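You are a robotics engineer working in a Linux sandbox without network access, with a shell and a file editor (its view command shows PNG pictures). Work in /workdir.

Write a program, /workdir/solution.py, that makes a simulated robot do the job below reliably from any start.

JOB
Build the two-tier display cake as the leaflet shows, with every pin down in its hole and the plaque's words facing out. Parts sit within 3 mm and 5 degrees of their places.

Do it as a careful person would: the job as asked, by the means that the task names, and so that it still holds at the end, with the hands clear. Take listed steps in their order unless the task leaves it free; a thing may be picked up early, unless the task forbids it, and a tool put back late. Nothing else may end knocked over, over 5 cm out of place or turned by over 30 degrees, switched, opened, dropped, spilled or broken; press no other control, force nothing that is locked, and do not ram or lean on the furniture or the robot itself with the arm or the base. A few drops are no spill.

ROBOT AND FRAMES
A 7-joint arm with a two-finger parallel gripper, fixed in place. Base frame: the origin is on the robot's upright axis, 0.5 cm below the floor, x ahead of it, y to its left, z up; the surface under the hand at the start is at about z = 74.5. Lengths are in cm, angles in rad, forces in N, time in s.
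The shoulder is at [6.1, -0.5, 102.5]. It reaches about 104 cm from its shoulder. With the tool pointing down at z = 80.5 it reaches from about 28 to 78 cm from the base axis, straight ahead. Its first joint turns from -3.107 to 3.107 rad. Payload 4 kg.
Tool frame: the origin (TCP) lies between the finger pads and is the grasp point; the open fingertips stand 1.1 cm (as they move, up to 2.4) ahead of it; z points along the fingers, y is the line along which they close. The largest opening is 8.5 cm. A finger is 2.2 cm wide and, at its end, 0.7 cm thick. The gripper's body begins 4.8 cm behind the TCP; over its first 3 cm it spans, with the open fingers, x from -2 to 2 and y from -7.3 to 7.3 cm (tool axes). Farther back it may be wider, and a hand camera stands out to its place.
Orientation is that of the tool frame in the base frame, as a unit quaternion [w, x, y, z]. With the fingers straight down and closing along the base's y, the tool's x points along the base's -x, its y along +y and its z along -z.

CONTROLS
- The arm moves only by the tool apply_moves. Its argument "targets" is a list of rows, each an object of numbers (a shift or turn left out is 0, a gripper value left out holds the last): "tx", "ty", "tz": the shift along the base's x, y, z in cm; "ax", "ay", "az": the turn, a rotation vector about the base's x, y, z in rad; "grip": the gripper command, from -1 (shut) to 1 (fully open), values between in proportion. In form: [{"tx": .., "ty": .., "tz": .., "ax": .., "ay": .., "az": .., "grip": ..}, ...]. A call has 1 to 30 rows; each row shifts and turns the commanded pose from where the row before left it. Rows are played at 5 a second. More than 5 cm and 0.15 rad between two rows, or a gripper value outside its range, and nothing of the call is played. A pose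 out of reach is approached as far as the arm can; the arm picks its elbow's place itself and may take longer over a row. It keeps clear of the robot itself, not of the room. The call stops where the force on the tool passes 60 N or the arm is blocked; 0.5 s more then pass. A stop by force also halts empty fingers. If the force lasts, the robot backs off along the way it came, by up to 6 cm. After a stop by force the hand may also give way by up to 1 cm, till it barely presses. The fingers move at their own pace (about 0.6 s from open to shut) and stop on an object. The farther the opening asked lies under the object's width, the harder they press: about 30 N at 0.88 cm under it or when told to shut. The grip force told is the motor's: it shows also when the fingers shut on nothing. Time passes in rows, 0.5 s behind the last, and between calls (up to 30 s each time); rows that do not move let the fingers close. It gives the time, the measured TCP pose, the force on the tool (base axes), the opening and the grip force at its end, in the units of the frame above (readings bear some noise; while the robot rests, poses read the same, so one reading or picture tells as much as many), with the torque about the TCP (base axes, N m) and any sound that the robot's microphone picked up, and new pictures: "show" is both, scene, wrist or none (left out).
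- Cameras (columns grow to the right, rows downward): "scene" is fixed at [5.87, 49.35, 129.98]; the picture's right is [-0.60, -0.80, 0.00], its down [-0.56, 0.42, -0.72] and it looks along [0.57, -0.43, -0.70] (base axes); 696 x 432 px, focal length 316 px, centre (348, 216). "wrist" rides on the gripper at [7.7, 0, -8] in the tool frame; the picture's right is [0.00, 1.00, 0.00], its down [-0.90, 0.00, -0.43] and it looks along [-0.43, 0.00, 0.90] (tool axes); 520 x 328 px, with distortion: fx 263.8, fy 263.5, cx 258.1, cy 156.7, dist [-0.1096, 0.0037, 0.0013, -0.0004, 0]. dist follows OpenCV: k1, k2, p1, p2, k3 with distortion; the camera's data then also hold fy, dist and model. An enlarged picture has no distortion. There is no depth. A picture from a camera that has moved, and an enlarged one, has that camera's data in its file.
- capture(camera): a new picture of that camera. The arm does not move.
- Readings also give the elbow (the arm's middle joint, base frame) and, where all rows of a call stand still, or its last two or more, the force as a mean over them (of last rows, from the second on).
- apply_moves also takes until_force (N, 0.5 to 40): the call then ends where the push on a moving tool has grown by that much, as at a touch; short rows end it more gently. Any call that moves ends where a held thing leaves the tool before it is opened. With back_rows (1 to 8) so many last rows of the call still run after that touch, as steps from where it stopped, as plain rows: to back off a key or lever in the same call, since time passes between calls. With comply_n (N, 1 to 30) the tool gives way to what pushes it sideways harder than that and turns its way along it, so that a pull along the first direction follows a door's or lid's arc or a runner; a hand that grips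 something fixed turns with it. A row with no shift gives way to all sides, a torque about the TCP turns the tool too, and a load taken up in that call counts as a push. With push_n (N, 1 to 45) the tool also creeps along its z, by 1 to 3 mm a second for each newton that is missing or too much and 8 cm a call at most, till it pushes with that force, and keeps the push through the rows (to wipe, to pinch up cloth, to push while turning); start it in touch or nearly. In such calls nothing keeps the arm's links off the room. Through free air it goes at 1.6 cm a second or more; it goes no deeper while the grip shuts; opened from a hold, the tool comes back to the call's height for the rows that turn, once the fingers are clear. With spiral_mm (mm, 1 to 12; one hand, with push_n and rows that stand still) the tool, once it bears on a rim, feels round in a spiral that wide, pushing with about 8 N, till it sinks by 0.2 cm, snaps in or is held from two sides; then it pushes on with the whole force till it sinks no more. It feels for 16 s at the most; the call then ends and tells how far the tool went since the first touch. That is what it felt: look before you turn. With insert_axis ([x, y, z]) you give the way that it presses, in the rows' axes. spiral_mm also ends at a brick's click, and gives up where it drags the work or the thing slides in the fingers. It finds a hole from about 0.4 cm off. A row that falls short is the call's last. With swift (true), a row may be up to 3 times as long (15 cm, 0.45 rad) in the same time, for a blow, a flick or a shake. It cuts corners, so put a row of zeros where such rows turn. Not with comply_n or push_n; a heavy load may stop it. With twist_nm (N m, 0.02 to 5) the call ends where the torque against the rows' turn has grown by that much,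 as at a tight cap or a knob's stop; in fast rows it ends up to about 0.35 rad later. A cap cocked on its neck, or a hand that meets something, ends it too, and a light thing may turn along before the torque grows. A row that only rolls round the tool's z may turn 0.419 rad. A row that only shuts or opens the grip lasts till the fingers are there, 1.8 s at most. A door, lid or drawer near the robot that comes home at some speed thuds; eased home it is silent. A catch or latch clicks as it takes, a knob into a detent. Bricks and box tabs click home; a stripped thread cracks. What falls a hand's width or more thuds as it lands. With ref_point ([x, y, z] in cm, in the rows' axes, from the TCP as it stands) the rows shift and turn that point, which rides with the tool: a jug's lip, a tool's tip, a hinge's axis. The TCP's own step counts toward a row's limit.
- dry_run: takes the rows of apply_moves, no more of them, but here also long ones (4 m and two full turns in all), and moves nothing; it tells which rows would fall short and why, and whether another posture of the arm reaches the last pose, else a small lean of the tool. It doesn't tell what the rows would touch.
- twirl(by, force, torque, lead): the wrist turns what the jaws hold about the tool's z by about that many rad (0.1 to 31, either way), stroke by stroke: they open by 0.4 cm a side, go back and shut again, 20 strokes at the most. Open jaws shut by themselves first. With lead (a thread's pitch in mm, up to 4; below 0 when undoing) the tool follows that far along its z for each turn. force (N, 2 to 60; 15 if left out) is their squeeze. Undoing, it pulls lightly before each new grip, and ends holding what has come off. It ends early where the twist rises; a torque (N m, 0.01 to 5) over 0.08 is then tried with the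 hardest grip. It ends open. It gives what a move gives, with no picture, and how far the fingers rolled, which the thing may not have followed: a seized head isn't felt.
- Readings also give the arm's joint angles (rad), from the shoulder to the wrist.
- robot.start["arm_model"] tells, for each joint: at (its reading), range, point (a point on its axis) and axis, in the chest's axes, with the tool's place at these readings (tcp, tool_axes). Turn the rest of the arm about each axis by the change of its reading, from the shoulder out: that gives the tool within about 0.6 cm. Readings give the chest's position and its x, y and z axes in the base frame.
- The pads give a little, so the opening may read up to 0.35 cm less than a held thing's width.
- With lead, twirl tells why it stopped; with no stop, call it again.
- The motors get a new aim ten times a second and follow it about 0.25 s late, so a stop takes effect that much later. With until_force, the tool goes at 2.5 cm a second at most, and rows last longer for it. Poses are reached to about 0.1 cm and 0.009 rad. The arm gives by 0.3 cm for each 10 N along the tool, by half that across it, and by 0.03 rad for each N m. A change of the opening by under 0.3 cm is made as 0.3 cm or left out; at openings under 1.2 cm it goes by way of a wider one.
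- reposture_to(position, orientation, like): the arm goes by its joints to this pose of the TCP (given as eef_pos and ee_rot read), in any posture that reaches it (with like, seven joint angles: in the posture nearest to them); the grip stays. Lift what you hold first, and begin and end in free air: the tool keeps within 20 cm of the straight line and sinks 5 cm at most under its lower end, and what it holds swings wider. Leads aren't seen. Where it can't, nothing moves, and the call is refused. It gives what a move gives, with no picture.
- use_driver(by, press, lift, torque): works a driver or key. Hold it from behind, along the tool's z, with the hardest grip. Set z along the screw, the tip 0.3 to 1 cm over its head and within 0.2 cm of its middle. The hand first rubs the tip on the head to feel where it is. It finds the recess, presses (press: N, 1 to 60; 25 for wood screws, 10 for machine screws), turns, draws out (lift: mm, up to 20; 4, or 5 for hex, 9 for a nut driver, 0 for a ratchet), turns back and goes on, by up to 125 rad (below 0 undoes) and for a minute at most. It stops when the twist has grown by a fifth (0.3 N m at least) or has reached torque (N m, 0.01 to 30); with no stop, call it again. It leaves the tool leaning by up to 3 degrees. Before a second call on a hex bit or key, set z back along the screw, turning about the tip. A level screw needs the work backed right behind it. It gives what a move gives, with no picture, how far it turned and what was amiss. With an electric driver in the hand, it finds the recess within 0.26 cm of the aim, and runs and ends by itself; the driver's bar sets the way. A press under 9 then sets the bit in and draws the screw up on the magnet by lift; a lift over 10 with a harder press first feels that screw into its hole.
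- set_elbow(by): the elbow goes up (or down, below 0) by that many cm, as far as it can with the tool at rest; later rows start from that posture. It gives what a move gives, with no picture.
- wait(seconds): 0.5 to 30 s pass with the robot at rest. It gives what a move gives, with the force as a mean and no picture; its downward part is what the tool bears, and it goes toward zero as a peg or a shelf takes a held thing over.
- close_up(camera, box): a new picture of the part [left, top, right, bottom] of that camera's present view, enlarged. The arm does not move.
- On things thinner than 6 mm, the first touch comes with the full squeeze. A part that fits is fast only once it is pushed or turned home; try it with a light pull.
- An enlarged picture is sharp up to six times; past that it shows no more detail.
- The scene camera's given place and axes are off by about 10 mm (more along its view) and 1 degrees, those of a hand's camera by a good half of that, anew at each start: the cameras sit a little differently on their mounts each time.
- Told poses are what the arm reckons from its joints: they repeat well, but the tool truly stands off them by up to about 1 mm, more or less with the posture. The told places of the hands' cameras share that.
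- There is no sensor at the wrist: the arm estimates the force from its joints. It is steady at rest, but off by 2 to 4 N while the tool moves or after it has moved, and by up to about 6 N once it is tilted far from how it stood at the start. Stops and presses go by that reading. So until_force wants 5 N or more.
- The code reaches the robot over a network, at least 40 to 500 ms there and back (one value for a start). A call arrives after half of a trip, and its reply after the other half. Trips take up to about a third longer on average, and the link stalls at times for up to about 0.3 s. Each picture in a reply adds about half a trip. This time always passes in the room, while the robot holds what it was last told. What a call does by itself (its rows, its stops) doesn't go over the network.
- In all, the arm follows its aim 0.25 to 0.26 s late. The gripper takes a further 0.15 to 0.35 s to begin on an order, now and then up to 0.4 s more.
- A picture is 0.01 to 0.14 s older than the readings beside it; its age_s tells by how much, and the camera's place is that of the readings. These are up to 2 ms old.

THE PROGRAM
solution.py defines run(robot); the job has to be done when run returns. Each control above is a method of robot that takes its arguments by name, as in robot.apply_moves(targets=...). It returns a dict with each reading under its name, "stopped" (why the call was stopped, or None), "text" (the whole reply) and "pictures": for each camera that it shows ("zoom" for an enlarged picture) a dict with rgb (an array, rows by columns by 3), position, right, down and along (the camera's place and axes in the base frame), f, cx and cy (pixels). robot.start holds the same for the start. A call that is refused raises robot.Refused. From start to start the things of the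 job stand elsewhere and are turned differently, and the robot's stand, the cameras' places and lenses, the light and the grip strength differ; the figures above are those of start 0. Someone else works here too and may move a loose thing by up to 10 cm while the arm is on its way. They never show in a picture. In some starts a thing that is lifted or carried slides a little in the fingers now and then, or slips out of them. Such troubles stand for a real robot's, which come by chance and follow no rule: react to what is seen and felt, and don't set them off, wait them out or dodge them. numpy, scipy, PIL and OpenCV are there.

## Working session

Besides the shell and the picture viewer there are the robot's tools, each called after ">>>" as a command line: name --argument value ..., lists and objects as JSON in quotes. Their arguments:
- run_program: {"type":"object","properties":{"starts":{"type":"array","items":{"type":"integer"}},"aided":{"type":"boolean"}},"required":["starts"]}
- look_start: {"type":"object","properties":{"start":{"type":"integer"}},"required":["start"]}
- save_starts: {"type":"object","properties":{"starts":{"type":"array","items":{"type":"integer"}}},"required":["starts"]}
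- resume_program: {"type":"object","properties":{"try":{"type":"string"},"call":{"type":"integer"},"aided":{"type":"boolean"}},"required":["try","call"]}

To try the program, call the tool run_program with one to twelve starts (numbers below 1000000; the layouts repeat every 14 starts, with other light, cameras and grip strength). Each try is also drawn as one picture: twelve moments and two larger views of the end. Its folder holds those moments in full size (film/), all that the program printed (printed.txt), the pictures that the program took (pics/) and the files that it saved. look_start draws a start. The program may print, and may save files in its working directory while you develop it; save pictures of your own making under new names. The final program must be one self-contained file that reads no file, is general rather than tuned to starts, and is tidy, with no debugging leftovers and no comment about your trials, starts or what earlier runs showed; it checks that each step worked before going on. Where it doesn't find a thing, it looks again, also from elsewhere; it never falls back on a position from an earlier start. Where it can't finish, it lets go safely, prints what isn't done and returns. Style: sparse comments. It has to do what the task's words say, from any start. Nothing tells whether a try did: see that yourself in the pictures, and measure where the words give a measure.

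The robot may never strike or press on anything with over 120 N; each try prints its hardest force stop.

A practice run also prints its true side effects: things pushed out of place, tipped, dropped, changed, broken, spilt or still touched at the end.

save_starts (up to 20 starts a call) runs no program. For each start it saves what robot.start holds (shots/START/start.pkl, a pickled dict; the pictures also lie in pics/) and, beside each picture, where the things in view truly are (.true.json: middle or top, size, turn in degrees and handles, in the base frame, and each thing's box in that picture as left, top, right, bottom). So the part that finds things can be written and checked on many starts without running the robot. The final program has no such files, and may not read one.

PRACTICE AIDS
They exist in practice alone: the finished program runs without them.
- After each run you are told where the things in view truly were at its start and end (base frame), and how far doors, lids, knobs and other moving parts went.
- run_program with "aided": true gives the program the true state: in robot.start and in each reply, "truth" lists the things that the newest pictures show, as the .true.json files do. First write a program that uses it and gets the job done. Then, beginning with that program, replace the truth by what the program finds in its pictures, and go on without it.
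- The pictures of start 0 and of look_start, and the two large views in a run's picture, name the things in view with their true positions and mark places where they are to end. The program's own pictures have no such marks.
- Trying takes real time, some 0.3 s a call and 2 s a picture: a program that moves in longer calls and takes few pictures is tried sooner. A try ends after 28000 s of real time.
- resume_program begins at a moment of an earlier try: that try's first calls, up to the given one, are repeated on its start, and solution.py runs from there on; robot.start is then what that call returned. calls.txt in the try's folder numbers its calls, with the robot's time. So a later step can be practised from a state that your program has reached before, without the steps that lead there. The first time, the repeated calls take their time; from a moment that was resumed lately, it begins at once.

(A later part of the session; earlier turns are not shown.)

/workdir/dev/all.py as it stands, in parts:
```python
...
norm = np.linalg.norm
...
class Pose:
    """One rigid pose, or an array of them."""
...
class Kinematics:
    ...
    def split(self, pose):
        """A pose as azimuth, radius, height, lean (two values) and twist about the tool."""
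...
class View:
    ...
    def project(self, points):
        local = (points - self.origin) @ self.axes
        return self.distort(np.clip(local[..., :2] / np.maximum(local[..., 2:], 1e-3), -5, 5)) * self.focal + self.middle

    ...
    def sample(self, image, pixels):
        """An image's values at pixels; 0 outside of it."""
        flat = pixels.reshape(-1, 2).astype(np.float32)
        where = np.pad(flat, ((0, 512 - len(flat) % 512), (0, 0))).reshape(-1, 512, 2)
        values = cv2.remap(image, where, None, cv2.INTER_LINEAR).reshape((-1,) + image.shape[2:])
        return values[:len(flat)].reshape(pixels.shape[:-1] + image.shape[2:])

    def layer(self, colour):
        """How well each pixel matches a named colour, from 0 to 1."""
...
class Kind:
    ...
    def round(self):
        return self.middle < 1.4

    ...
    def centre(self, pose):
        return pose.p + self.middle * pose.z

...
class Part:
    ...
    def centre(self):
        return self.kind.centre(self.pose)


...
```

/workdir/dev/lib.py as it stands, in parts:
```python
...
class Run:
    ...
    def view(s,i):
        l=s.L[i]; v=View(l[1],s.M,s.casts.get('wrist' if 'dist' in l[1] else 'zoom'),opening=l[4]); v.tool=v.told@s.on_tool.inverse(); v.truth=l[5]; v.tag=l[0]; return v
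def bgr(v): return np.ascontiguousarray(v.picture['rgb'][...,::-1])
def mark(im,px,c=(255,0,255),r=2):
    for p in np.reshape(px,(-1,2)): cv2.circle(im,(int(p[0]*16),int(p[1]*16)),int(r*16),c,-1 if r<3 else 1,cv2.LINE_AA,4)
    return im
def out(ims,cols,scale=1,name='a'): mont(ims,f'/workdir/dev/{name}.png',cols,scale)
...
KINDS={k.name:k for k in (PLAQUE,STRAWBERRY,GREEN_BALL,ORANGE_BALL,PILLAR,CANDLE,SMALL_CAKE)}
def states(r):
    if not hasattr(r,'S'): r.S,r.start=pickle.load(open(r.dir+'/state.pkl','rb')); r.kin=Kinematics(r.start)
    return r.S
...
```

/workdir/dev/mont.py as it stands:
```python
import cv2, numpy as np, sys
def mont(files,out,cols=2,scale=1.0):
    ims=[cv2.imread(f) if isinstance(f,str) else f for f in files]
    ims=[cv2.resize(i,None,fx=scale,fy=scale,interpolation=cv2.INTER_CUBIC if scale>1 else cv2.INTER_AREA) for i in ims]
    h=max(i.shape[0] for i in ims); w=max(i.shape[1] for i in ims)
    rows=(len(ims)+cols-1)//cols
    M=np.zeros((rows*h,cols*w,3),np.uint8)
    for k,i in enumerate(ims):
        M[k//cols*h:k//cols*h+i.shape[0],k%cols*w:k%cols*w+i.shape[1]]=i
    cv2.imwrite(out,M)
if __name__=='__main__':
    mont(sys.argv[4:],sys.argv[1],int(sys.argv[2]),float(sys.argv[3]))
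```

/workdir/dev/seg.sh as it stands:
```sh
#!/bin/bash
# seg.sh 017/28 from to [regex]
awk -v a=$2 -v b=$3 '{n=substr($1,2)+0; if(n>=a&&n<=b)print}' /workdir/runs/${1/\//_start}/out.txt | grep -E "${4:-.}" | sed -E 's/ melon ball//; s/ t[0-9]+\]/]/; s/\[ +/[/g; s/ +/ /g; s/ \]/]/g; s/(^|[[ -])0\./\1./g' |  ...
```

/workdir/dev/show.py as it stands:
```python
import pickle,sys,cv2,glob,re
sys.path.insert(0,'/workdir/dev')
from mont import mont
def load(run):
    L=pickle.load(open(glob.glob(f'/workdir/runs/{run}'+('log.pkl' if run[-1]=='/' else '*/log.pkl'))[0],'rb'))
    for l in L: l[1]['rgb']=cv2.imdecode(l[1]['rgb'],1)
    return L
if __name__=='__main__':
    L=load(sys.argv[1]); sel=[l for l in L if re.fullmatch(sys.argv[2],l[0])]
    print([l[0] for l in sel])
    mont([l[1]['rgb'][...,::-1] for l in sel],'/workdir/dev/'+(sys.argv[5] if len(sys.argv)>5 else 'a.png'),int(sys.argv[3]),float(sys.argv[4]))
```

>>> run_program --starts '[29,35,37,39,40,41,42,44]' --aided true

```text
start 29: the program ran to its end; ended at 1311 s after 677 calls; force stops 0; side effects: none; picture: runs/022_start29/film.png
truly, at the start (base frame, cm): large display cake middle [45.1, -36.4, 77.8], turned -126.0 degrees; wax strawberry middle [49.8, 5.4, 75.2], turned -42.0 degrees; green melon ball middle [70.4, 0.2, 75.4], turned -31.0 degrees; orange melon ball middle [59.0, -32.4, 74.9], turned 113.0 degrees; wax strawberry middle [81.8, -12.3, 75.2], turned -89.0 degrees; green melon ball middle [48.1, -6.4, 74.9], turned 58.0 degrees; orange melon ball middle [20.5, -33.1, 74.9], turned 179.0 degrees; wax strawberry middle [49.7, -21.1, 75.2], turned 17.0 degrees; green melon ball middle [41.8, 0.7, 75.7], turned 49.0 degrees; orange melon ball middle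 [69.5, -6.9, 75.7], turned -173.0 degrees; cake pillar middle [7.9, -63.8, 74.9], turned 122.0 degrees; cake pillar middle [15.2, -73.9, 77.0], turned 106.0 degrees; cake pillar middle [8.5, -67.3, 77.0], turned 60.0 degrees; small display cake middle [47.1, -65.8, 78.8], turned -98.0 degrees; birthday candle middle [26.1, -46.8, 78.4], turned 50.0 degrees; birthday plaque middle [25.7, -67.5, 77.2], turned -151.0 degrees
truly, at the end (base frame, cm): large display cake middle [45.1, -36.4, 77.8], turned -126.0 degrees; wax strawberry middle [51.5, -33.6, 82.5], turned -130.0 degrees; green melon ball middle [37.9, -36.9, 82.2], turned 105.0 degrees; wax strawberry middle [39.3, -32.3, 82.5], turned -172.0 degrees; green melon ball middle [48.2, -30.0, 82.2], turned -36.0 degrees; orange melon ball middle [43.3, -29.5, 82.2], turned -97.0 degrees; cake pillar middle [45.5, -32.9, 83.4], turned -105.0 degrees; cake pillar middle [48.0, -38.6, 83.4], turned 144.0 degrees; cake pillar middle [41.8, -37.9, 83.4], turned -17.0 degrees; small display cake middle [45.1, -36.5, 90.5], turned -6.0 degrees; birthday candle middle [42.9, -39.5, 93.8], turned 103.0 degrees; birthday candle middle [47.3, -33.6, 93.8], turned -77.0 degrees; birthday candle middle [41.5, -36.1, 93.8], turned 12.0 degrees; birthday candle middle [48.8, -36.9, 93.8], turned 13.0 degrees; birthday candle middle [43.6, -33.1, 93.8], turned -2.0 degrees; birthday plaque middle [36.3, -30.1, 77.2], turned -126.0 degrees
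[677 p226 t1311] END 20 real 1145 cpu 81

start 35: the program ran to its end; ended at 1811 s after 881 calls; force stops 0; side effects: none; picture: runs/022_start35/film.png
truly, at the start (base frame, cm): large display cake middle [47.2, 55.4, 77.7], turned -131.0 degrees; wax strawberry middle [22.4, 52.9, 75.2], turned -141.0 degrees; green melon ball middle [9.0, 58.4, 75.8], turned 17.0 degrees; orange melon ball middle [36.3, 45.3, 74.9], turned -35.0 degrees; wax strawberry middle [40.8, 39.5, 75.1], turned -139.0 degrees; green melon ball middle [24.5, 81.6, 75.6], turned -130.0 degrees; orange melon ball middle [19.6, 49.6, 74.9], turned -126.0 degrees; wax strawberry middle [13.4, 83.0, 75.1], turned -98.0 degrees; green melon ball middle [13.4, 72.7, 74.8], turned 105.0 degrees; orange melon ball middle [30.9, 78.9, 74.8], turned 167.0 degrees; cake pillar middle [64.4, 9.8, 77.0], turned -94.0 degrees; cake pillar middle [38.8, 29.0, 77.0], turned -80.0 degrees; cake pillar middle [71.9, 16.9, 77.0], turned 120.0 degrees; small display cake middle [67.5, 41.2, 78.8], turned -9.0 degrees; birthday candle middle [61.1, 18.6, 78.3], turned 140.0 degrees; birthday candle middle [49.9, 34.0, 78.3], turned 140.0 degrees
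truly, at the end (base frame, cm): large display cake middle [47.2, 55.4, 77.7], turned -131.0 degrees; wax strawberry middle [41.9, 60.1, 82.5], turned -46.0 degrees; green melon ball middle [40.2, 55.6, 82.2], turned -13.0 degrees; orange melon ball middle [41.6, 51.0, 82.2], turned 150.0 degrees; wax strawberry middle [54.0, 57.7, 82.5], turned 150.0 degrees; green melon ball middle [50.6, 49.2, 82.2], turned -78.0 degrees; orange melon ball middle [46.2, 62.4, 82.2], turned -138.0 degrees; wax strawberry middle [45.9, 48.5, 82.5], turned -26.0 degrees; green melon ball middle [50.9, 61.5, 82.2], turned -159.0 degrees; orange melon ball middle [53.8, 52.9, 82.2], turned -147.0 degrees; cake pillar middle [43.8, 54.3, 83.3], turned -1.0 degrees; small display cake middle [47.2, 55.5, 90.4], turned 109.0 degrees; birthday candle middle [43.6, 56.2, 93.8], turned 23.0 degrees; birthday candle middle [50.8, 54.8, 93.8], turned -154.0 degrees; birthday candle middle [46.0, 59.0, 93.8], turned -80.0 degrees; birthday candle middle [44.7, 52.7, 93.8], turned -94.0 degrees
[195 p65 t395] SETBACK the arm stopped on its way (stopped in row 16: the held thing left the tool; the commanded pose is now the measured one)
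[881 p281 t1811] END 20 real 1438 cpu 102

start 37: the program ran to its end; ended at 1082 s after 552 calls; force stops 0; side effects: none; picture: runs/022_start37/film.png
truly, at the start (base frame, cm): large display cake middle [53.2, 15.9, 78.6], turned -87.0 degrees; wax strawberry middle [68.6, 41.5, 76.1], turned -160.0 degrees; green melon ball middle [43.1, 54.7, 76.2], turned 80.0 degrees; orange melon ball middle [40.5, 33.0, 75.7], turned 106.0 degrees; wax strawberry middle [28.6, 36.9, 76.0], turned 102.0 degrees; green melon ball middle [42.1, 51.9, 76.5], turned -168.0 degrees; orange melon ball middle [35.6, 27.7, 75.7], turned 61.0 degrees; wax strawberry middle [35.1, 47.2, 76.1], turned -171.0 degrees; green melon ball middle [34.5, 33.0, 75.8], turned -122.0 degrees; orange melon ball middle [65.6, 36.5, 76.0], turned -84.0 degrees; cake pillar middle [32.3, -6.3, 77.8], turned 76.0 degrees; cake pillar middle [38.0, 5.9, 77.8], turned 128.0 degrees; cake pillar middle [31.8, 14.0, 77.8], turned -164.0 degrees; small display cake middle [64.3, -7.2, 79.6], turned 34.0 degrees; birthday candle middle [39.6, -23.6, 79.2], turned 91.0 degrees; birthday candle middle [44.1, -5.1, 79.2], turned 91.0 degrees
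truly, at the end (base frame, cm): large display cake middle [53.2, 15.9, 78.6], turned -87.0 degrees; wax strawberry middle [46.1, 15.5, 83.4], turned -92.0 degrees; green melon ball middle [60.0, 13.8, 83.1], turned 65.0 degrees; orange melon ball middle [47.5, 20.2, 83.1], turned 38.0 degrees; wax strawberry middle [56.4, 22.2, 83.4], turned -59.0 degrees; green melon ball middle [48.1, 11.0, 83.1], turned -12.0 degrees; orange melon ball middle [59.8, 18.7, 83.1], turned -4.0 degrees; wax strawberry middle [57.1, 9.9, 83.4], turned 64.0 degrees; green melon ball middle [51.6, 22.8, 83.1], turned -140.0 degrees; orange melon ball middle [52.4, 8.9, 83.1], turned 15.0 degrees; cake pillar middle [32.3, -6.3, 77.8], turned 76.0 degrees; cake pillar middle [56.8, 16.1, 84.2], turned 37.0 degrees; cake pillar middle [51.6, 12.7, 84.2], turned 93.0 degrees; small display cake middle [64.3, -7.2, 79.6], turned 34.0 degrees; birthday plaque middle [42.5, 15.3, 78.1], turned -87.0 degrees; wax fruit stand middle [47.8, 42.6, 75.8], turned -86.0 degrees
[466 p154 t909] SETBACK a pillar is not where it was seen
[508 p174 t989] SETBACK a pillar is not where it was seen
[551 p194 t1075] SETBACK a pillar is not where it was seen
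[552 p194 t1082] END 12 real 866 cpu 97

start 39: the program ran to its end; ended at 977 s after 435 calls; force stops 0; side effects: none; picture: runs/022_start39/film.png
truly, at the start (base frame, cm): large display cake middle [48.8, 34.9, 77.7], turned 14.0 degrees; wax strawberry middle [37.5, 70.3, 75.1], turned 179.0 degrees; green melon ball middle [64.2, 52.2, 74.9], turned -126.0 degrees; orange melon ball middle [51.0, 65.2, 74.9], turned 44.0 degrees; wax strawberry middle [34.0, 44.7, 75.2], turned 152.0 degrees; green melon ball middle [62.0, 65.1, 75.6], turned -143.0 degrees; orange melon ball middle [46.2, 48.4, 75.3], turned 38.0 degrees; wax strawberry middle [29.8, 59.7, 75.1], turned -78.0 degrees; green melon ball middle [32.8, 34.9, 74.9], turned 148.0 degrees; orange melon ball middle [27.9, 57.4, 75.4], turned -46.0 degrees; cake pillar middle [56.5, -7.8, 76.9], turned 111.0 degrees; cake pillar middle [63.7, -9.0, 76.9], turned 125.0 degrees; cake pillar middle [34.3, 19.6, 76.9], turned -154.0 degrees; small display cake middle [61.6, 14.5, 78.7], turned -24.0 degrees; birthday candle middle [43.2, -5.7, 78.3], turned 103.0 degrees; birthday candle middle [43.5, 13.3, 78.3], turned 103.0 degrees
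truly, at the end (base frame, cm): large display cake middle [48.8, 34.9, 77.7], turned 14.0 degrees; wax strawberry middle [50.5, 28.0, 82.5], turned 20.0 degrees; green melon ball middle [42.3, 32.1, 82.2], turned -119.0 degrees; orange melon ball middle [51.0, 65.2, 74.9], turned 44.0 degrees; wax strawberry middle [54.0, 39.8, 82.5], turned 171.0 degrees; green melon ball middle [62.0, 65.1, 75.6], turned -143.0 degrees; orange melon ball middle [46.2, 48.4, 75.3], turned 38.0 degrees; wax strawberry middle [42.0, 36.9, 82.5], turned 45.0 degrees; green melon ball middle [49.6, 41.9, 82.2], turned -159.0 degrees; orange melon ball middle [27.6, 56.7, 75.6], turned -61.0 degrees; cake pillar middle [56.5, -7.8, 76.9], turned 111.0 degrees; cake pillar middle [63.7, -9.0, 76.9], turned 125.0 degrees; cake pillar middle [34.3, 19.6, 76.9], turned -154.0 degrees; small display cake middle [61.6, 14.5, 78.7], turned -24.0 degrees; birthday candle middle [43.2, -5.7, 78.3], turned 103.0 degrees; birthday candle middle [43.5, 13.3, 78.3], turned 103.0 degrees
[198 p67 t455] SETBACK a strawberry cannot be seated as it is held
[356 p120 t801] SETBACK a green melon ball cannot be gripped where it lies
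[395 p139 t884] SETBACK a green melon ball cannot be gripped where it lies
[434 p158 t970] SETBACK a green melon ball cannot be gripped where it lies
[435 p158 t977] END 6 real 732 cpu 96

start 40: the program ran to its end; ended at 1643 s after 746 calls; force stops 0; side effects: none; picture: runs/022_start40/film.png
truly, at the start (base frame, cm): large display cake middle [42.6, 42.2, 77.9], turned -53.0 degrees; wax strawberry middle [19.9, 77.2, 75.3], turned -79.0 degrees; green melon ball middle [38.1, 75.1, 75.0], turned -43.0 degrees; orange melon ball middle [36.8, 55.4, 75.0], turned -164.0 degrees; wax strawberry middle [20.4, 45.5, 75.3], turned 97.0 degrees; green melon ball middle [16.4, 46.3, 75.5], turned 28.0 degrees; orange melon ball middle [0.6, 58.9, 75.0], turned -160.0 degrees; wax strawberry middle [43.6, 72.0, 75.3], turned -34.0 degrees; green melon ball middle [28.4, 41.3, 75.8], turned -61.0 degrees; orange melon ball middle [31.4, 71.2, 75.0], turned 154.0 degrees; cake pillar middle [16.5, 44.3, 77.1], turned -21.0 degrees; cake pillar middle [54.5, 24.7, 77.1], turned -60.0 degrees; cake pillar middle [42.3, 23.2, 77.1], turned -100.0 degrees; small display cake middle [67.1, 45.4, 78.9], turned -123.0 degrees; birthday candle middle [51.0, -2.0, 78.5], turned 124.0 degrees; birthday candle middle [44.7, 15.8, 78.5], turned 124.0 degrees
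truly, at the end (base frame, cm): large display cake middle [42.6, 42.2, 77.9], turned -53.0 degrees; wax strawberry middle [41.8, 49.2, 82.6], turned -69.0 degrees; green melon ball middle [49.3, 44.3, 82.3], turned 86.0 degrees; orange melon ball middle [45.8, 35.8, 82.3], turned -72.0 degrees; wax strawberry middle [36.9, 37.9, 82.6], turned 128.0 degrees; green melon ball middle [37.4, 47.1, 82.3], turned -69.0 degrees; orange melon ball middle [46.5, 48.1, 82.3], turned -71.0 degrees; wax strawberry middle [49.1, 39.4, 82.6], turned -177.0 degrees; green melon ball middle [41.0, 35.3, 82.3], turned 174.0 degrees; orange melon ball middle [35.5, 42.5, 82.3], turned 143.0 degrees; cake pillar middle [43.1, 38.6, 83.5], turned 47.0 degrees; cake pillar middle [45.5, 44.4, 83.5], turned -114.0 degrees; small display cake middle [42.7, 42.2, 90.6], turned -53.0 degrees; birthday candle middle [39.0, 41.7, 93.9], turned 56.0 degrees; birthday candle middle [40.4, 45.1, 93.9], turned -64.0 degrees; birthday candle middle [44.9, 39.2, 93.9], turned -49.0 degrees
[122 p44 t277] SETBACK the arm stopped on its way (stopped in row 20: the held thing left the tool; the commanded pose is now the measured one)
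[746 p249 t1643] END 20 real 1311 cpu 94

start 41: the program ran to its end; ended at 1168 s after 590 calls; force stops 0; side effects: none; picture: runs/022_start41/film.png
truly, at the start (base frame, cm): large display cake middle [52.9, 21.7, 77.6], turned -78.0 degrees; wax strawberry middle [32.9, 56.6, 75.0], turned -107.0 degrees; green melon ball middle [30.8, 59.6, 75.2], turned 10.0 degrees; orange melon ball middle [60.1, 38.8, 75.5], turned 73.0 degrees; wax strawberry middle [35.5, 43.1, 75.0], turned 89.0 degrees; green melon ball middle [34.7, 66.0, 74.7], turned 156.0 degrees; orange melon ball middle [49.4, 35.1, 75.2], turned -177.0 degrees; wax strawberry middle [30.8, 24.4, 75.0], turned 21.0 degrees; green melon ball middle [69.8, 43.3, 74.7], turned -174.0 degrees; orange melon ball middle [28.9, 44.9, 74.7], turned 57.0 degrees; cake pillar middle [37.5, 9.2, 76.8], turned -93.0 degrees; cake pillar middle [42.2, -30.5, 76.8], turned 9.0 degrees; cake pillar middle [36.4, -1.5, 76.8], turned 61.0 degrees; small display cake middle [64.3, -1.2, 78.6], turned -163.0 degrees; birthday candle middle [49.4, -16.7, 78.2], turned 112.0 degrees; birthday candle middle [46.7, 2.1, 78.2], turned 112.0 degrees
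truly, at the end (base frame, cm): large display cake middle [52.9, 21.6, 77.6], turned -78.0 degrees; wax strawberry middle [57.7, 16.3, 82.3], turned 25.0 degrees; green melon ball middle [50.3, 28.2, 82.0], turned -1.0 degrees; orange melon ball middle [60.1, 38.8, 75.5], turned 73.0 degrees; wax strawberry middle [55.1, 28.3, 82.3], turned 119.0 degrees; green melon ball middle [48.6, 16.0, 82.0], turned -104.0 degrees; orange melon ball middle [58.9, 25.3, 82.0], turned 46.0 degrees; wax strawberry middle [46.0, 20.1, 82.3], turned -124.0 degrees; green melon ball middle [60.0, 20.6, 82.0], turned 121.0 degrees; cake pillar middle [37.5, 9.2, 76.8], turned -93.0 degrees; cake pillar middle [42.2, -30.5, 76.8], turned 9.0 degrees; cake pillar middle [36.4, -1.5, 76.8], turned 61.0 degrees; small display cake middle [64.3, -1.2, 78.6], turned -163.0 degrees; birthday candle middle [49.4, -16.7, 78.2], turned 112.0 degrees; birthday candle middle [46.7, 2.1, 78.2], turned 112.0 degrees; birthday candle middle [48.5, -2.2, 78.2], turned 112.0 degrees
[356 p120 t696] SETBACK the pin of a orange melon ball does not point down
[412 p141 t811] SETBACK the arm stopped on its way (stopped in row 16: the held thing left the tool; the commanded pose is now the measured one)
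[501 p174 t988] SETBACK a orange melon ball is not where it was seen
[545 p194 t1073] SETBACK a orange melon ball is not where it was seen
[589 p214 t1164] SETBACK a orange melon ball is not where it was seen
[590 p214 t1168] END 8 real 965 cpu 120

start 42: the program ran to its end; ended at 1526 s after 694 calls; force stops 0; side effects: none; picture: runs/022_start42/film.png
truly, at the start (base frame, cm): large display cake middle [52.3, 22.5, 77.6], turned -81.0 degrees; wax strawberry middle [48.2, 36.3, 75.0], turned 117.0 degrees; green melon ball middle [33.0, 44.6, 75.3], turned -68.0 degrees; orange melon ball middle [33.9, 56.9, 74.9], turned -174.0 degrees; wax strawberry middle [54.6, 56.0, 75.0], turned 171.0 degrees; green melon ball middle [67.1, 45.4, 75.3], turned -117.0 degrees; orange melon ball middle [60.1, 46.1, 74.7], turned 134.0 degrees; wax strawberry middle [36.9, 24.9, 75.1], turned 91.0 degrees; green melon ball middle [48.4, 39.4, 75.5], turned -111.0 degrees; orange melon ball middle [26.6, 41.1, 74.7], turned 93.0 degrees; cake pillar middle [54.4, -26.7, 76.8], turned -32.0 degrees; cake pillar middle [55.3, -7.2, 76.8], turned -52.0 degrees; cake pillar middle [37.6, 16.7, 76.8], turned -59.0 degrees; small display cake middle [66.4, 1.1, 78.6], turned -143.0 degrees; birthday candle middle [41.1, -17.7, 78.2], turned 98.0 degrees; birthday candle middle [43.2, 1.2, 78.2], turned 98.0 degrees
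truly, at the end (base frame, cm): large display cake middle [52.3, 22.5, 77.6], turned -81.0 degrees; wax strawberry middle [45.3, 21.5, 82.4], turned -110.0 degrees; green melon ball middle [50.0, 29.2, 82.1], turned 85.0 degrees; orange melon ball middle [52.1, 15.4, 82.1], turned 71.0 degrees; wax strawberry middle [54.9, 29.2, 82.4], turned -61.0 degrees; green melon ball middle [59.2, 21.2, 82.1], turned 3.0 degrees; orange melon ball middle [46.3, 26.3, 82.1], turned 133.0 degrees; wax strawberry middle [56.7, 17.0, 82.4], turned -172.0 degrees; green melon ball middle [47.6, 17.2, 82.1], turned 115.0 degrees; orange melon ball middle [58.5, 25.9, 82.1], turned -81.0 degrees; cake pillar middle [50.1, 25.4, 83.2], turned -130.0 degrees; cake pillar middle [55.9, 23.1, 83.2], turned 47.0 degrees; cake pillar middle [51.0, 19.2, 83.2], turned 160.0 degrees; small display cake middle [52.4, 22.6, 90.3], turned 39.0 degrees; birthday candle middle [55.9, 21.2, 93.6], turned 16.0 degrees; birthday candle middle [51.8, 26.2, 93.6], turned -73.0 degrees
[694 p228 t1526] END 20 real 1234 cpu 84

start 44: the program ran to its end; ended at 1558 s after 848 calls; force stops 0; side effects: none; picture: runs/022_start44/film.png
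truly, at the start (base frame, cm): large display cake middle [42.7, 46.9, 77.3], turned -71.0 degrees; wax strawberry middle [14.2, 47.8, 74.7], turned 175.0 degrees; green melon ball middle [21.1, 54.6, 76.1], turned -10.0 degrees; orange melon ball middle [10.2, 68.4, 74.4], turned 8.0 degrees; wax strawberry middle [7.2, 72.0, 74.6], turned 126.0 degrees; green melon ball middle [32.1, 75.4, 74.4], turned -124.0 degrees; orange melon ball middle [18.1, 75.9, 75.1], turned 123.0 degrees; wax strawberry middle [19.7, 73.3, 74.7], turned -132.0 degrees; green melon ball middle [26.9, 50.2, 74.4], turned 10.0 degrees; orange melon ball middle [37.1, 28.1, 74.4], turned -139.0 degrees; cake pillar middle [39.1, 7.4, 76.5], turned 86.0 degrees; cake pillar middle [72.6, 17.0, 76.5], turned 50.0 degrees; cake pillar middle [33.2, 17.6, 76.5], turned 24.0 degrees; small display cake middle [59.0, 28.1, 78.3], turned -71.0 degrees; birthday candle middle [48.7, 4.7, 77.9], turned 111.0 degrees; birthday candle middle [46.4, 23.5, 77.9], turned 111.0 degrees
truly, at the end (base frame, cm): large display cake middle [42.7, 46.9, 77.3], turned -71.0 degrees; wax strawberry middle [36.0, 44.5, 82.0], turned -87.0 degrees; green melon ball middle [39.2, 53.0, 81.7], turned 144.0 degrees; orange melon ball middle [43.9, 39.9, 81.7], turned -133.0 degrees; wax strawberry middle [44.0, 53.8, 82.0], turned -36.0 degrees; green melon ball middle [49.8, 46.8, 81.7], turned -129.0 degrees; orange melon ball middle [36.0, 49.3, 81.7], turned 138.0 degrees; wax strawberry middle [48.1, 42.3, 82.0], turned 34.0 degrees; green melon ball middle [39.1, 40.8, 81.7], turned 163.0 degrees; orange melon ball middle [48.2, 51.4, 81.7], turned 60.0 degrees; cake pillar middle [42.1, 43.4, 82.9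], turned -156.0 degrees; cake pillar middle [46.1, 48.1, 82.9], turned -152.0 degrees; small display cake middle [42.7, 46.9, 90.0], turned -70.0 degrees; birthday candle middle [41.5, 50.3, 93.3], turned 161.0 degrees; birthday candle middle [40.4, 44.0, 93.3], turned 176.0 degrees; birthday candle middle [46.4, 46.2, 93.3], turned -79.0 degrees
[470 p163 t887] SETBACK a pillar is not where it was seen
[694 p243 t1290] SETBACK a candle is not where it was seen
[758 p270 t1397] SETBACK a candle is not where it was seen
[802 p290 t1471] SETBACK a candle is not where it was seen
[847 p310 t1551] SETBACK a candle is not where it was seen
[848 p310 t1558] END 19 real 1236 cpu 118
```

```bash
cd /workdir; cat dev/src/72_find.py; W=330 dev/seg.sh 022/37 0 600 'scene|stock' | sed -E 's/(straw|green|orang|candl|plaqu|small)\[[^]]*\];? ?//g'; W=900 dev/seg.sh 022/41 0 600 'scene|stock' | grep -oE '^\[[0-9]+ p[0-9]+|orang\[[^]]*\]' | tr '\n' ' '; echo; W=900 dev/seg.sh 022/44 0 900 'scene|stock' | grep -oE '^\[[0-9]+ p[0-9]+|(pilla|candl)\[[^]]*\]' | tr '\n' ' '; dev/seg.sh 022/44 660 700 | cut -c1-140
```

```text
# ---------------------------------------------------------------- the other things

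LEAFLET_WIDTH, LEAFLET_HEIGHT, LEAFLET_SLOPE = 42.0, 26.5, rad(60)
LEAFLET_PLAN = [-10.05, 5.3]  # where its round picture of the cake from above is printed
RACK_HEIGHT = 2.3
FARTHEST_PART = 100.0


def find_leaflet(views, table, cake):
    """The middle of the leaflet's foot (x points behind it), from features seen twice; or None."""
    sift, points = cv2.SIFT_create(), [NOTHING]
    features = [(view, *sift.detectAndCompute(np.clip(view.layer("light") * 160, 0, 255).astype(np.uint8),
                                              view.free.astype(np.uint8))) for view in views]
    for (a, keys_a, text_a), (b, keys_b, text_b) in combinations([f for f in features if len(f[1]) > 2], 2):
        matches = [m for m, other in cv2.BFMatcher().knnMatch(text_a, text_b, k=2) if m.distance < 0.8 * other.distance]
        if matches:
            rays = np.array([a.ray(np.array([keys_a[m.queryIdx].pt for m in matches])),
                             b.ray(np.array([keys_b[m.trainIdx].pt for m in matches]))])
            met, miss = meeting_points([a.origin, b.origin], rays)
            points.append(met[(miss < 0.12) & (dot(*rays) < 0.98) & (abs(met[:, 2] - table - 14) < 13)])
    points = np.vstack(points)
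    points = points[(flat_distance(points, cake) > 12.5) & (flat_distance(points, cake) < 80)]
    behind = heading(circle(720))
    feet = behind @ points.T - (points[:, 2] - table) / np.tan(LEAFLET_SLOPE)
    votes = np.array([np.convolve(np.histogram(row, 1000, (-150, 150))[0], [1, 2, 1], "same") for row in feet])
    way, step = np.unravel_index(votes.argmax(), votes.shape)
    on_sheet = abs(feet[way] - (step * 0.3 - 149.85)) < 0.4
    if on_sheet.sum() < 25:
        return None
    sheet = Pose(np.median(points[on_sheet], 0), rot_z(circle(720)[way]))
    foot = at_height(sheet.p + sheet.x * (np.median(feet[way][on_sheet]) - sheet.p @ sheet.x), table)
    feet = foot + outer(np.arange(-20, 20, 0.2), sheet.y)
    upward = np.cos(LEAFLET_SLOPE) * sheet.x + np.sin(LEAFLET_SLOPE) * UP

    def printed(radius):
        ring = feet[:, None] + (LEAFLET_PLAN + radius * heading(circle(24))[:, :2]) @ [sheet.y, upward]
        return sum(view.sample(view.free * (1 - view.layer("white")), view.project(ring)).sum(1) for view in views)

    return Pose(feet[np.argmax(printed(3.1) - printed(4.0))], sheet.R)


def squared_off(patch, outline):
    """The rectangle that most of a patch's outline follows, or the patch itself if there is none."""
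    def sides(way):
        spread = outline @ way
        counts = np.convolve(np.bincount(np.rint(spread - spread.min()).astype(int)), [1, 2, 1], "same")
        half = len(counts) // 2
        ends = [counts[:half].argmax(), half + counts[half:].argmax()]
        return counts[ends].sum(), outer(spread.min() + ends + [0.7, -0.7], way)

    (_, a), (_, b) = max(((sides(heading(angle)[:2]), sides(heading(angle + np.pi / 2)[:2]))
                          for angle in rad(np.arange(90))), key=lambda pair: pair[0][0] + pair[1][0])
    corners = np.array([a[0] + b[0], a[0] + b[1], a[1] + b[1], a[1] + b[0]])
    square = cv2.fillConvexPoly(np.zeros_like(patch), np.rint(corners).astype(np.int32), 1)
    return square if (square & patch).sum() > 0.9 * patch.sum() else patch


class Finder:
    """Finds the loose things in a set of views; each finder gives a list of (score, point)."""

    def __init__(self, views, chart, cake, leaflet):
        self.views, self.chart, self.cake, self.table = views, chart, cake, cake[2] - CAKE_HEIGHT
        self.from_cake = flat_distance(chart.points, cake)
        self.bare, self.off_leaflet = self.seen("bare", 0), True
        if leaflet is not None:
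            behind, aside, _ = leaflet.inverse().carry(chart.points).transpose(2, 0, 1)
            self.bare *= (behind < 0) | (abs(aside) > LEAFLET_WIDTH / 2 + behind / 3)
            self.off_leaflet = (behind < -2) | (abs(aside) > LEAFLET_WIDTH / 2 + 2)
        self.on_table = np.maximum(ramp(chart.ring_mean(self.bare, 0, 7), 0.15, 0.3), self.from_cake < 14)
        self.on_table *= self.table_top() * (norm(chart.points, axis=-1) < FARTHEST_PART)
        self.racks, self.stands = self.find_racks()
        self.near_rack = chart.ring_mean(self.racks.astype(np.float32), 0, 3) > 0.05
        self.on_table[self.near_rack] = 1
        self.ground = np.select([self.from_cake < 9.1, self.from_cake < 12, self.racks], [CAKE_HEIGHT, BOARD_HEIGHT, RACK_HEIGHT])

    def seen(self, colour, *heights):
        """The cells that show a colour on all of the heights above the table."""
        return np.min([self.chart.evidence(self.views, colour, self.table + z, self.cake) for z in heights], 0)

    def best(self, score, least, apart, height):
        height = np.broadcast_to(height, score.shape)
        return [(value, at_height(point, self.table + self.chart.read(height, point)))
                for value, point in self.chart.peaks(score * self.on_table, least, apart, 24)]

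    def spot(self, image, radius, inner, outer_radius):
        return self.chart.ring_mean(image, 0, radius) - self.chart.ring_mean(image, inner, outer_radius)

    def white_things(self, radius, height):
        light = self.seen("light", self.ground + height)
        narrow, wide = (cv2.morphologyEx(light, cv2.MORPH_OPEN, self.chart.ring(0, r)) for r in (radius, 2.6))
        white = self.seen("white", self.ground + height) > 0.6
        return self.best(self.chart.ring_mean(narrow - wide, 0, 2.2) * white * self.off_leaflet, 0.03, 4, self.ground)

    def outlined(self, kind, finds):
        """Finds on the ground, scored anew by how well the outline of a lying part shows there."""
        scored = []
        for blob, point in finds:
            views = sorted((view for view in self.views if view.sees(point[None])[0]), key=lambda view: norm(view.origin - point))
            if views:
                poses = kind.lying_near(point, 1.5)
                score = plaque_score(poses, views[:3], 0.25) / 4 if kind is PLAQUE else edge_score(kind, poses, views[:3])
                scored.append((score.max() + min(blob, 0.25), kind.centre(poses[score.argmax()])))
        return scored

    def table_top(self):
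        """The convex area of all bare surface that joins up with the cake, and a little more."""
        chart = self.chart
        wide = cv2.morphologyEx((chart.ring_mean(self.bare, 0, 1.5) > 0.4).astype(np.uint8), cv2.MORPH_OPEN, chart.ring(0, 2))
        labels = cv2.connectedComponents(wide | (self.from_cake < 20))[1]
        hull = cv2.convexHull(np.argwhere(labels == chart.read(labels, self.cake))[:, ::-1].astype(np.int32))
        return cv2.dilate(cv2.fillConvexPoly(np.zeros_like(wide), hull, 1), chart.ring(0, 2))

    def find_racks(self):
        chart = self.chart
        wood = ((self.seen("wood", 0.1, RACK_HEIGHT - 0.4) > 0.45) & (self.from_cake > 12.3)).astype(np.uint8)
        wood = cv2.morphologyEx(wood, cv2.MORPH_CLOSE, chart.ring(0, 0.8))
        wood = cv2.morphologyEx(wood, cv2.MORPH_OPEN, chart.ring(0, 1.6))
        covered, stands = np.zeros_like(wood), []
        for outline in cv2.findContours(wood, cv2.RETR_EXTERNAL, cv2.CHAIN_APPROX_NONE)[0]:
            area, rim = cv2.contourArea(outline) * chart.STEP ** 2, chart.point(outline[:, 0, ::-1])
            if 18 < area < 900 and chart.read(self.on_table, rim).mean() > 0.7:
                covered |= squared_off(cv2.drawContours(np.zeros_like(wood), [outline], 0, 1, -1), outline[:, 0])
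                if area < 70:
                    stands.append(rim.mean(0))
        return covered > 0, stands

    def fruit(self, colour):
        return self.best(self.spot(self.seen(colour, self.ground + 1.35), 1.2, 1.6, 2.1), 0.25, 2.3, self.ground + 1.35)

    def small_cakes(self):
        return self.best(self.spot(self.seen("pink", 3.0, 5.8), 4.7, 5.5, 7), 0.25, 11, 5.9)

    def standing_plaques(self):
        red = self.spot(self.seen("red", 3.2, 5.0), 3.5, 4.5, 6)
        return ([(1.0, at_height(stand, self.table + 3.9)) for stand in self.stands]
                + self.best(red * self.near_rack, 0.02, 8, 3.9))

    def lying_plaques(self):
        red = cv2.morphologyEx(self.seen("red", self.ground + 0.4), cv2.MORPH_CLOSE, self.chart.ring(0, 1.2))
        return self.outlined(PLAQUE, self.best(self.spot(red, 3.2, 4.2, 5), 0.2, 8, self.ground) + self.white_things(1.2, 0.2))

    def standing_pillars(self):
        light = np.minimum(self.seen("light", 6.2), 1.3)
        rim = np.min([np.roll(light, np.rint(3 * heading(angle)[:2]).astype(int), (0, 1)) for angle in circle(8)], 0)
        plain = self.chart.ring_mean(self.seen("plain", 6.2), 1, 2) > 0.45
        return self.best((rim - self.chart.ring_mean(light, 0, 0.3)) * plain * (self.from_cake > 10), 0.15, 1.9, 3.7)

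    def lying_pillars(self):
        return self.outlined(PILLAR, self.white_things(0.4, 1.0))

    def standing_candles(self):
        return self.best(self.spot(self.seen("blue", 3.5, 5.4, 7.4), 0.3, 1, 2) * self.near_rack, 0.12, 2.5, 5.4)

    def lying_candles(self):
        blue = self.chart.ring_mean(self.seen("blue", self.ground + 0.5) ** 3, 0, 2.4)
        return self.outlined(CANDLE, self.best(blue, 0.02, 4, self.ground))


[42 p21] scene [53.3 15.92 82.39] -176.8 pilla[32.1 13.9 78.3]; pilla[38.1 5.9 78.3]; pilla[26.8 14.1 75.6]; green[35.1 32.7 
[499 p170] stock [53.3 15.84 82.31] -176.8 pilla[48.6 22.2 76.3]
[541 p190] stock [53.33 15.83 82.32] -176.8 pilla[56.3 7.7 83.3]
[42 p21 orang[29.3 44.4 75.] orang[49.5 34.7 75.] orang[59.8 38.7 75.] [396 p136 orang[29.3 42.2 75.] orang[49.5 34.4 75.] orang[60. 38.7 75.] [447 p157 orang[49.5 34.4 75.] orang[58.3 30.9 75.8] orang[60. 38.7 75.] [535 p190 orang[49.5 11.4 75.7] orang[60. 38.7 74.9] [580 p210 orang[42.5 23.9 75.7] orang[60. 38.7 74.9] 
[92 p45 pilla[39.2 7.4 77.] candl[48.7 4.6 78.7] candl[48. 19.4 78.7] candl[49.7 14.4 78.7] candl[46.5 23.1 78.7] candl[51.2 10.1 78.7] candl[53. 6.4 78.7] pilla[17.7 52.6 77.] pilla[72.7 16.9 77.] [506 p179 pilla[33.2 17.6 76.9] candl[48.7 4.6 78.6] candl[48. 19.1 78.6] candl[46.5 23.4 78.6] candl[53. 6.4 78.6] pilla[72.7 16.9 76.9] candl[2.9 37.2 73.8] candl[48.7 16.2 76.1] [728 p259 candl[49.7 14.9 78.8] candl[36.7 64.4 78.8] [792 p286 candl[32.5 58.9 78.9] [836 p306 candl[-.3 29.1 74.] [661 p232] measured candle [40.34 43.99 94.24] tilt .5 <true [-.04 . -.34] tilt 1> 2
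[665 p234] measured candle [53.06 6.29 78.74] tilt .2 <true [-12.76 37.71 15.16] tilt 1> 2
[665 p234] plan cost .43 lean 10 gamma 10 skew 0 gc .00 room 1.3 seat [. 3.7 9.83]
[669 p235] last look [-.05 .08 -.]
[671 p235] gripped .8 .7 [-.05 -.02 -.04]
[673 p236] in hand candle [52.9 6.24 82.88] tilt .8 <true [-12.59 37.77 11.02] tilt 1> [-.02 .03 -.09] [-.44 .02 .08]
[675 p237] in hand candle [44.07 43.34 100.99] tilt .1 <true [-3.77 .66 -7.09] tilt 1> [-.02 .03 -.09] [-.23 .02 .04]
[676 p238] track 4 5 [-.09 -.01 .02] [.06 .06 .06 .07]
[678 p238] felt [.02 -.02 .99] True F[1.8 -3.3 -1.1]
[679 p238] press [.04 .01 .85] F[.5 -3.6 4.1]
[680 p238] press [.1 .02 .31] F[1.3 -2.9 3.]
[681 p238] press [.05 -. .16] F[3.1 -4.1 8.8]
[682 p238] press [-. .03 .16] F[1.6 -5.8 13.2]
[685 p239] seated True candle [43.92 43.37 94.06] tilt .0 <true [-3.62 .63 -.16] tilt 1> [.02 -.03 .14]
[694 p243] SETBACK a candle is not where it was seen
```

```bash
cd /workdir; W=150 dev/seg.sh 022/41 335 505 'measured|plan|SETB|in hand|seated|SOUND|felt'; cat > dev/t3.py <<'EOF'
from lib import *
r=Run('022_start41')
seen={}
for i in range(157,215):
    for t in r.L[i][5] or []:
        if 'orange' in t['name']: seen.setdefault(tuple(t['centre']),[]).append(i)
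print(seen)
ims=[]
for n,last,pt in (('022_start37',170,[32.3,-6.3,81]),('022_start44',286,[51.2,10.1,80])):
    r=Run(n); V=[r.view(i) for i in range(last-11,last+1)]; pt=np.array(pt)
    print([v.project(pt).round().tolist() for v in V if v.sample(v.layer('light'),v.project(pt[None]))[0]>0])
    ims+=[mark(bgr(v),v.project(pt),r=14) for v in V if v.sample(v.layer('light'),v.project(pt[None]))[0]>0][:3]
out(ims,3,.8)
EOF
python3 dev/t3.py
```

```text
[337 p113] seated True green [60.12 20.58 82.63] tilt .0 <true [-.12 .02 -.08] tilt 0> [.01 -.01 -.01]
[343 p116] measured orange [29.28 44.48 74.87] tilt 62.5 <true [-.13 .01 .08] tilt 61> 3
[343 p116] plan cost .84 lean 32 gamma 30 skew 0 gc .35 room 1.3 seat [-6.67 -2.43 .]
[352 p118] in hand orange [29.29 44.49 78.79] tilt 62.4 <true [-.03 -. .16] tilt 61> [-.01 .01 .06] [.28 -.04 -.16]
[355 p119] in hand orange [59.17 25.3 89.68] tilt .6 <true [.04 -.09 .87] tilt 3> None None
[356 p120] SETBACK the pin of a orange does not point down
[360 p120] felt [.03 .02 -.3] True F[-.3 1.1 .7]
[403 p139] measured orange [29.2 42.38 74.83] tilt 113.1 <true [-.1 .02 .15] tilt 111> 3
[403 p139] plan cost 4.42 lean 30 gamma 83 skew 0 gc .33 room 1.3 HOP [31.69 50.4 74.33] tilt 60.0
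[411 p141] in hand orange [29.09 42.45 78.81] tilt 113.1 <true [.01 -.06 .17] tilt 111> [.03 . .03] [. -.01 -.03]
[412 p141] STOP stopped in row 16: the held thing left the tool; the commanded pose is now the measured one [31.0, 47.87, 80.7] F[.5 -.3 2.2]
[412 p141] SOUND heard: thud
[412 p141] SETBACK the arm stopped on its way (stopped in row 16: the held thing left the tool; the commanded pose is now the measured one)
[453 p160] measured orange [49.62 34.54 74.91] tilt 106.4 <true [-.16 .04 .14] tilt 105> 3
[453 p160] plan cost 6.14 lean 21 gamma -127 skew 0 gc .33 room 1.3 HOP [31.83 49.57 74.85] tilt 85.0
[461 p162] in hand orange [49.6 34.39 78.8] tilt 106.4 <true [-.14 .08 .04] tilt 105> [-. . -.01] [.31 -.06 -.42]
[465 p162] felt [-.08 -.02 -.1] True F[2. 2. 3.]
[474 p165] measured orange [30.94 50.34 74.92] tilt 87.3 <true [. -.04 .11] tilt 85> 3
[474 p165] plan cost 1.36 lean 47 gamma 40 skew 0 gc .35 room 1.3 seat [-6.67 -2.43 .]
[482 p167] in hand orange [31.03 50.37 78.87] tilt 87.3 <true [-.09 -.07 .06] tilt 85> [.02 -. .03] [-.02 .02 .01]
[484 p168] in hand orange [59.09 25.3 89.77] tilt .6 <true [.01 -.1 .08] tilt 3> [.02 . .02] [.18 .04 -.15]
[487 p169] felt [-.01 .07 .02] True F[1.2 .2 1.5]
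[491 p170] seated True orange [58.96 25.34 82.62] tilt .0 <true [-.06 -.04 -.07] tilt 0> [.01 .02 -.04]
[501 p174] SETBACK a orange is not where it was seen
{(60.1, 38.8, 75.5): [157, 158, 159, 160, 161, 162, 163, 164, 165, 166, 167, 168, 169, 170, 171, 172, 173, 174, 175, 176, 177, 178, 179, 180, 181, 182, 183, 184, 185, 186, 187, 188, 189, 190, 191, 192, 193, 194, 195, 196, 197, 198, 199, 200, 201, 202, 203, 204, 205, 206, 207, 208, 209, 210, 211, 212, 213, 214], (49.4, 35.1, 75.2): [157, 158, 159, 160, 161], (0.7, 17.6, 6.4): [157, 158, 159, 160, 161, 162, 163, 164, 165, 166, 167, 168, 169, 170, 171, 172, 173, 174, 175, 176, 177, 178, 179, 180, 181, 182, 183, 184, 185, 186, 187, 188, 189, 190, 191, 192, 193, 194, 195, 196, 197, 198, 199, 200, 201, 202, 203, 204, 205, 206, 207, 208, 209, 210, 211, 212, 213, 214], (49.4, 35.0, 79.0): [162], (31.4, 50.0, 75.0): [163, 164, 165, 166], (31.4, 50.0, 78.9): [167], (59.1, 25.2, 89.3): [168], (59.1, 25.2, 89.2): [169], (58.9, 25.3, 82.0): [170, 171, 172, 173, 174, 175, 176, 177, 178, 179, 180, 181, 182, 183, 184, 185, 186, 187, 188, 189, 190, 191, 192, 193, 194, 195, 196, 197, 198, 199, 200, 201, 202, 203, 204, 205, 206, 207, 208, 209, 210, 211, 212, 213, 214]}
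[]
[[114.0, 229.0], [257.0, 198.0], [404.0, 231.0], [486.0, 304.0]]
```

View /workdir/dev/a.png

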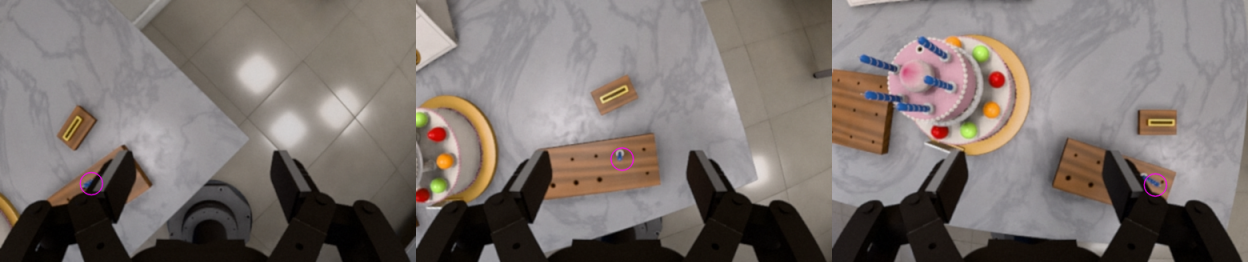

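```bash
cd /workdir; W=150 dev/seg.sh 022/39 175 200 'measured|plan|SETB|in hand|track'; W=150 dev/seg.sh 022/39 345 360 'measured|plan|SETB'; cat > dev/t_slip.py <<'EOF'
from lib import *
import re
for f in sorted(glob.glob('/workdir/runs/'+sys.argv[1]+'/out.txt')):
    for l in open(f):
        if 'STOP' in l and 'left the tool' in l:
            r=Run(f.split('/')[-2]); n,p,t=map(int,re.match(r'\[(\d+) p(\d+) t(\d+)',l).groups()); pos=np.array(eval(re.search(r'one (\[.*?\])',l)[1]))
            if not os.path.exists(r.dir+'/state.pkl'): continue
            S=[s for s in states(r) if s['n']<=n]; m=[s for s in S if s['tag']=='measured'][-1]; k=m['part'][0][0]; p0=KINDS[k].centre(Pose(*m['part'][0][1]))
            key=k.split()[0]; A=lambda a,b:{tuple(t['centre']) for i in range(a,min(b,len(r.L))) for t in r.L[i][5] or [] if key in t['name'] and 'centre' in t}
            new=[c for c in A(p+3,p+18) if all(norm(np.array(c)-o)>.3 for o in A(0,p+1))]
            print(f[14:25],k[:6],'t',t,'lift',sum(s['tag']=='plan' for s in S),'moved',pos-p0,'h',round(pos[2]-r.table,1),'->',[np.array(c)-pos for c in new][:2])
EOF
python3 dev/t_slip.py '0[12]*'
```

```text
[178 p62] in hand strawberry [37.66 70.07 78.98] tilt 112.3 <true [-.09 .01 .03] tilt 110> [.03 .01 .] [-.02 .21 -.14]
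[190 p65] measured strawberry [23.93 67.2 74.96] tilt 110.8 <true [-.05 -.07 .06] tilt 110> 3
[190 p65] plan cost 1.83 lean 56 gamma 55 skew 0 gc .60 room 1.3 seat [7.1 . .]
[198 p67] in hand strawberry [23.63 67.1 78.83] tilt 110.5 <true [-.15 -.07 .08] tilt 109> [-.3 . -.23] [-.11 -.07 .15]
[198 p67] SETBACK a strawberry cannot be seated as it is held
[356 p120] measured green [61.9 64.88 74.98] tilt 146.5 <true [-.07 -.04 .16] tilt 143> 3
[356 p120] plan NONE
[356 p120] SETBACK a green cannot be gripped where it lies
016_start30 strawb t 523 lift 11 moved [1.67 0.3  6.13] h 7.4 -> [array([-7.5 , -0.69, -6.05])]
017_start30 orange t 733 lift 14 moved [ 0.34 -0.59  5.63] h 6.9 -> [array([-0.47,  2.64, -5.83])]
018_start32 small  t 1380 lift 29 moved [-0.33 -0.07  6.96] h 12.8 -> [array([ -2.78,   3.87, -10.47])]
018_start32 small  t 1381 lift 29 moved [-0.32 -0.07  6.96] h 12.8 -> [array([ -2.79,   3.87, -10.47])]
021_start37 orange t 793 lift 15 moved [-0.38  0.22  1.75] h 3.0 -> [array([-0.61, -0.13, -1.93])]
022_start35 strawb t 395 lift 7 moved [-7.77 -8.92  8.43] h 9.7 -> [array([-6.89, -2.34, -8.24])]
022_start40 strawb t 277 lift 4 moved [-0.54  0.14  5.7 ] h 7.0 -> [array([-2.25, -6.04, -5.73])]
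022_start41 orange t 811 lift 15 moved [1.8  5.49 5.87] h 7.1 -> [array([-30.3 , -30.27, -74.3 ])]
```

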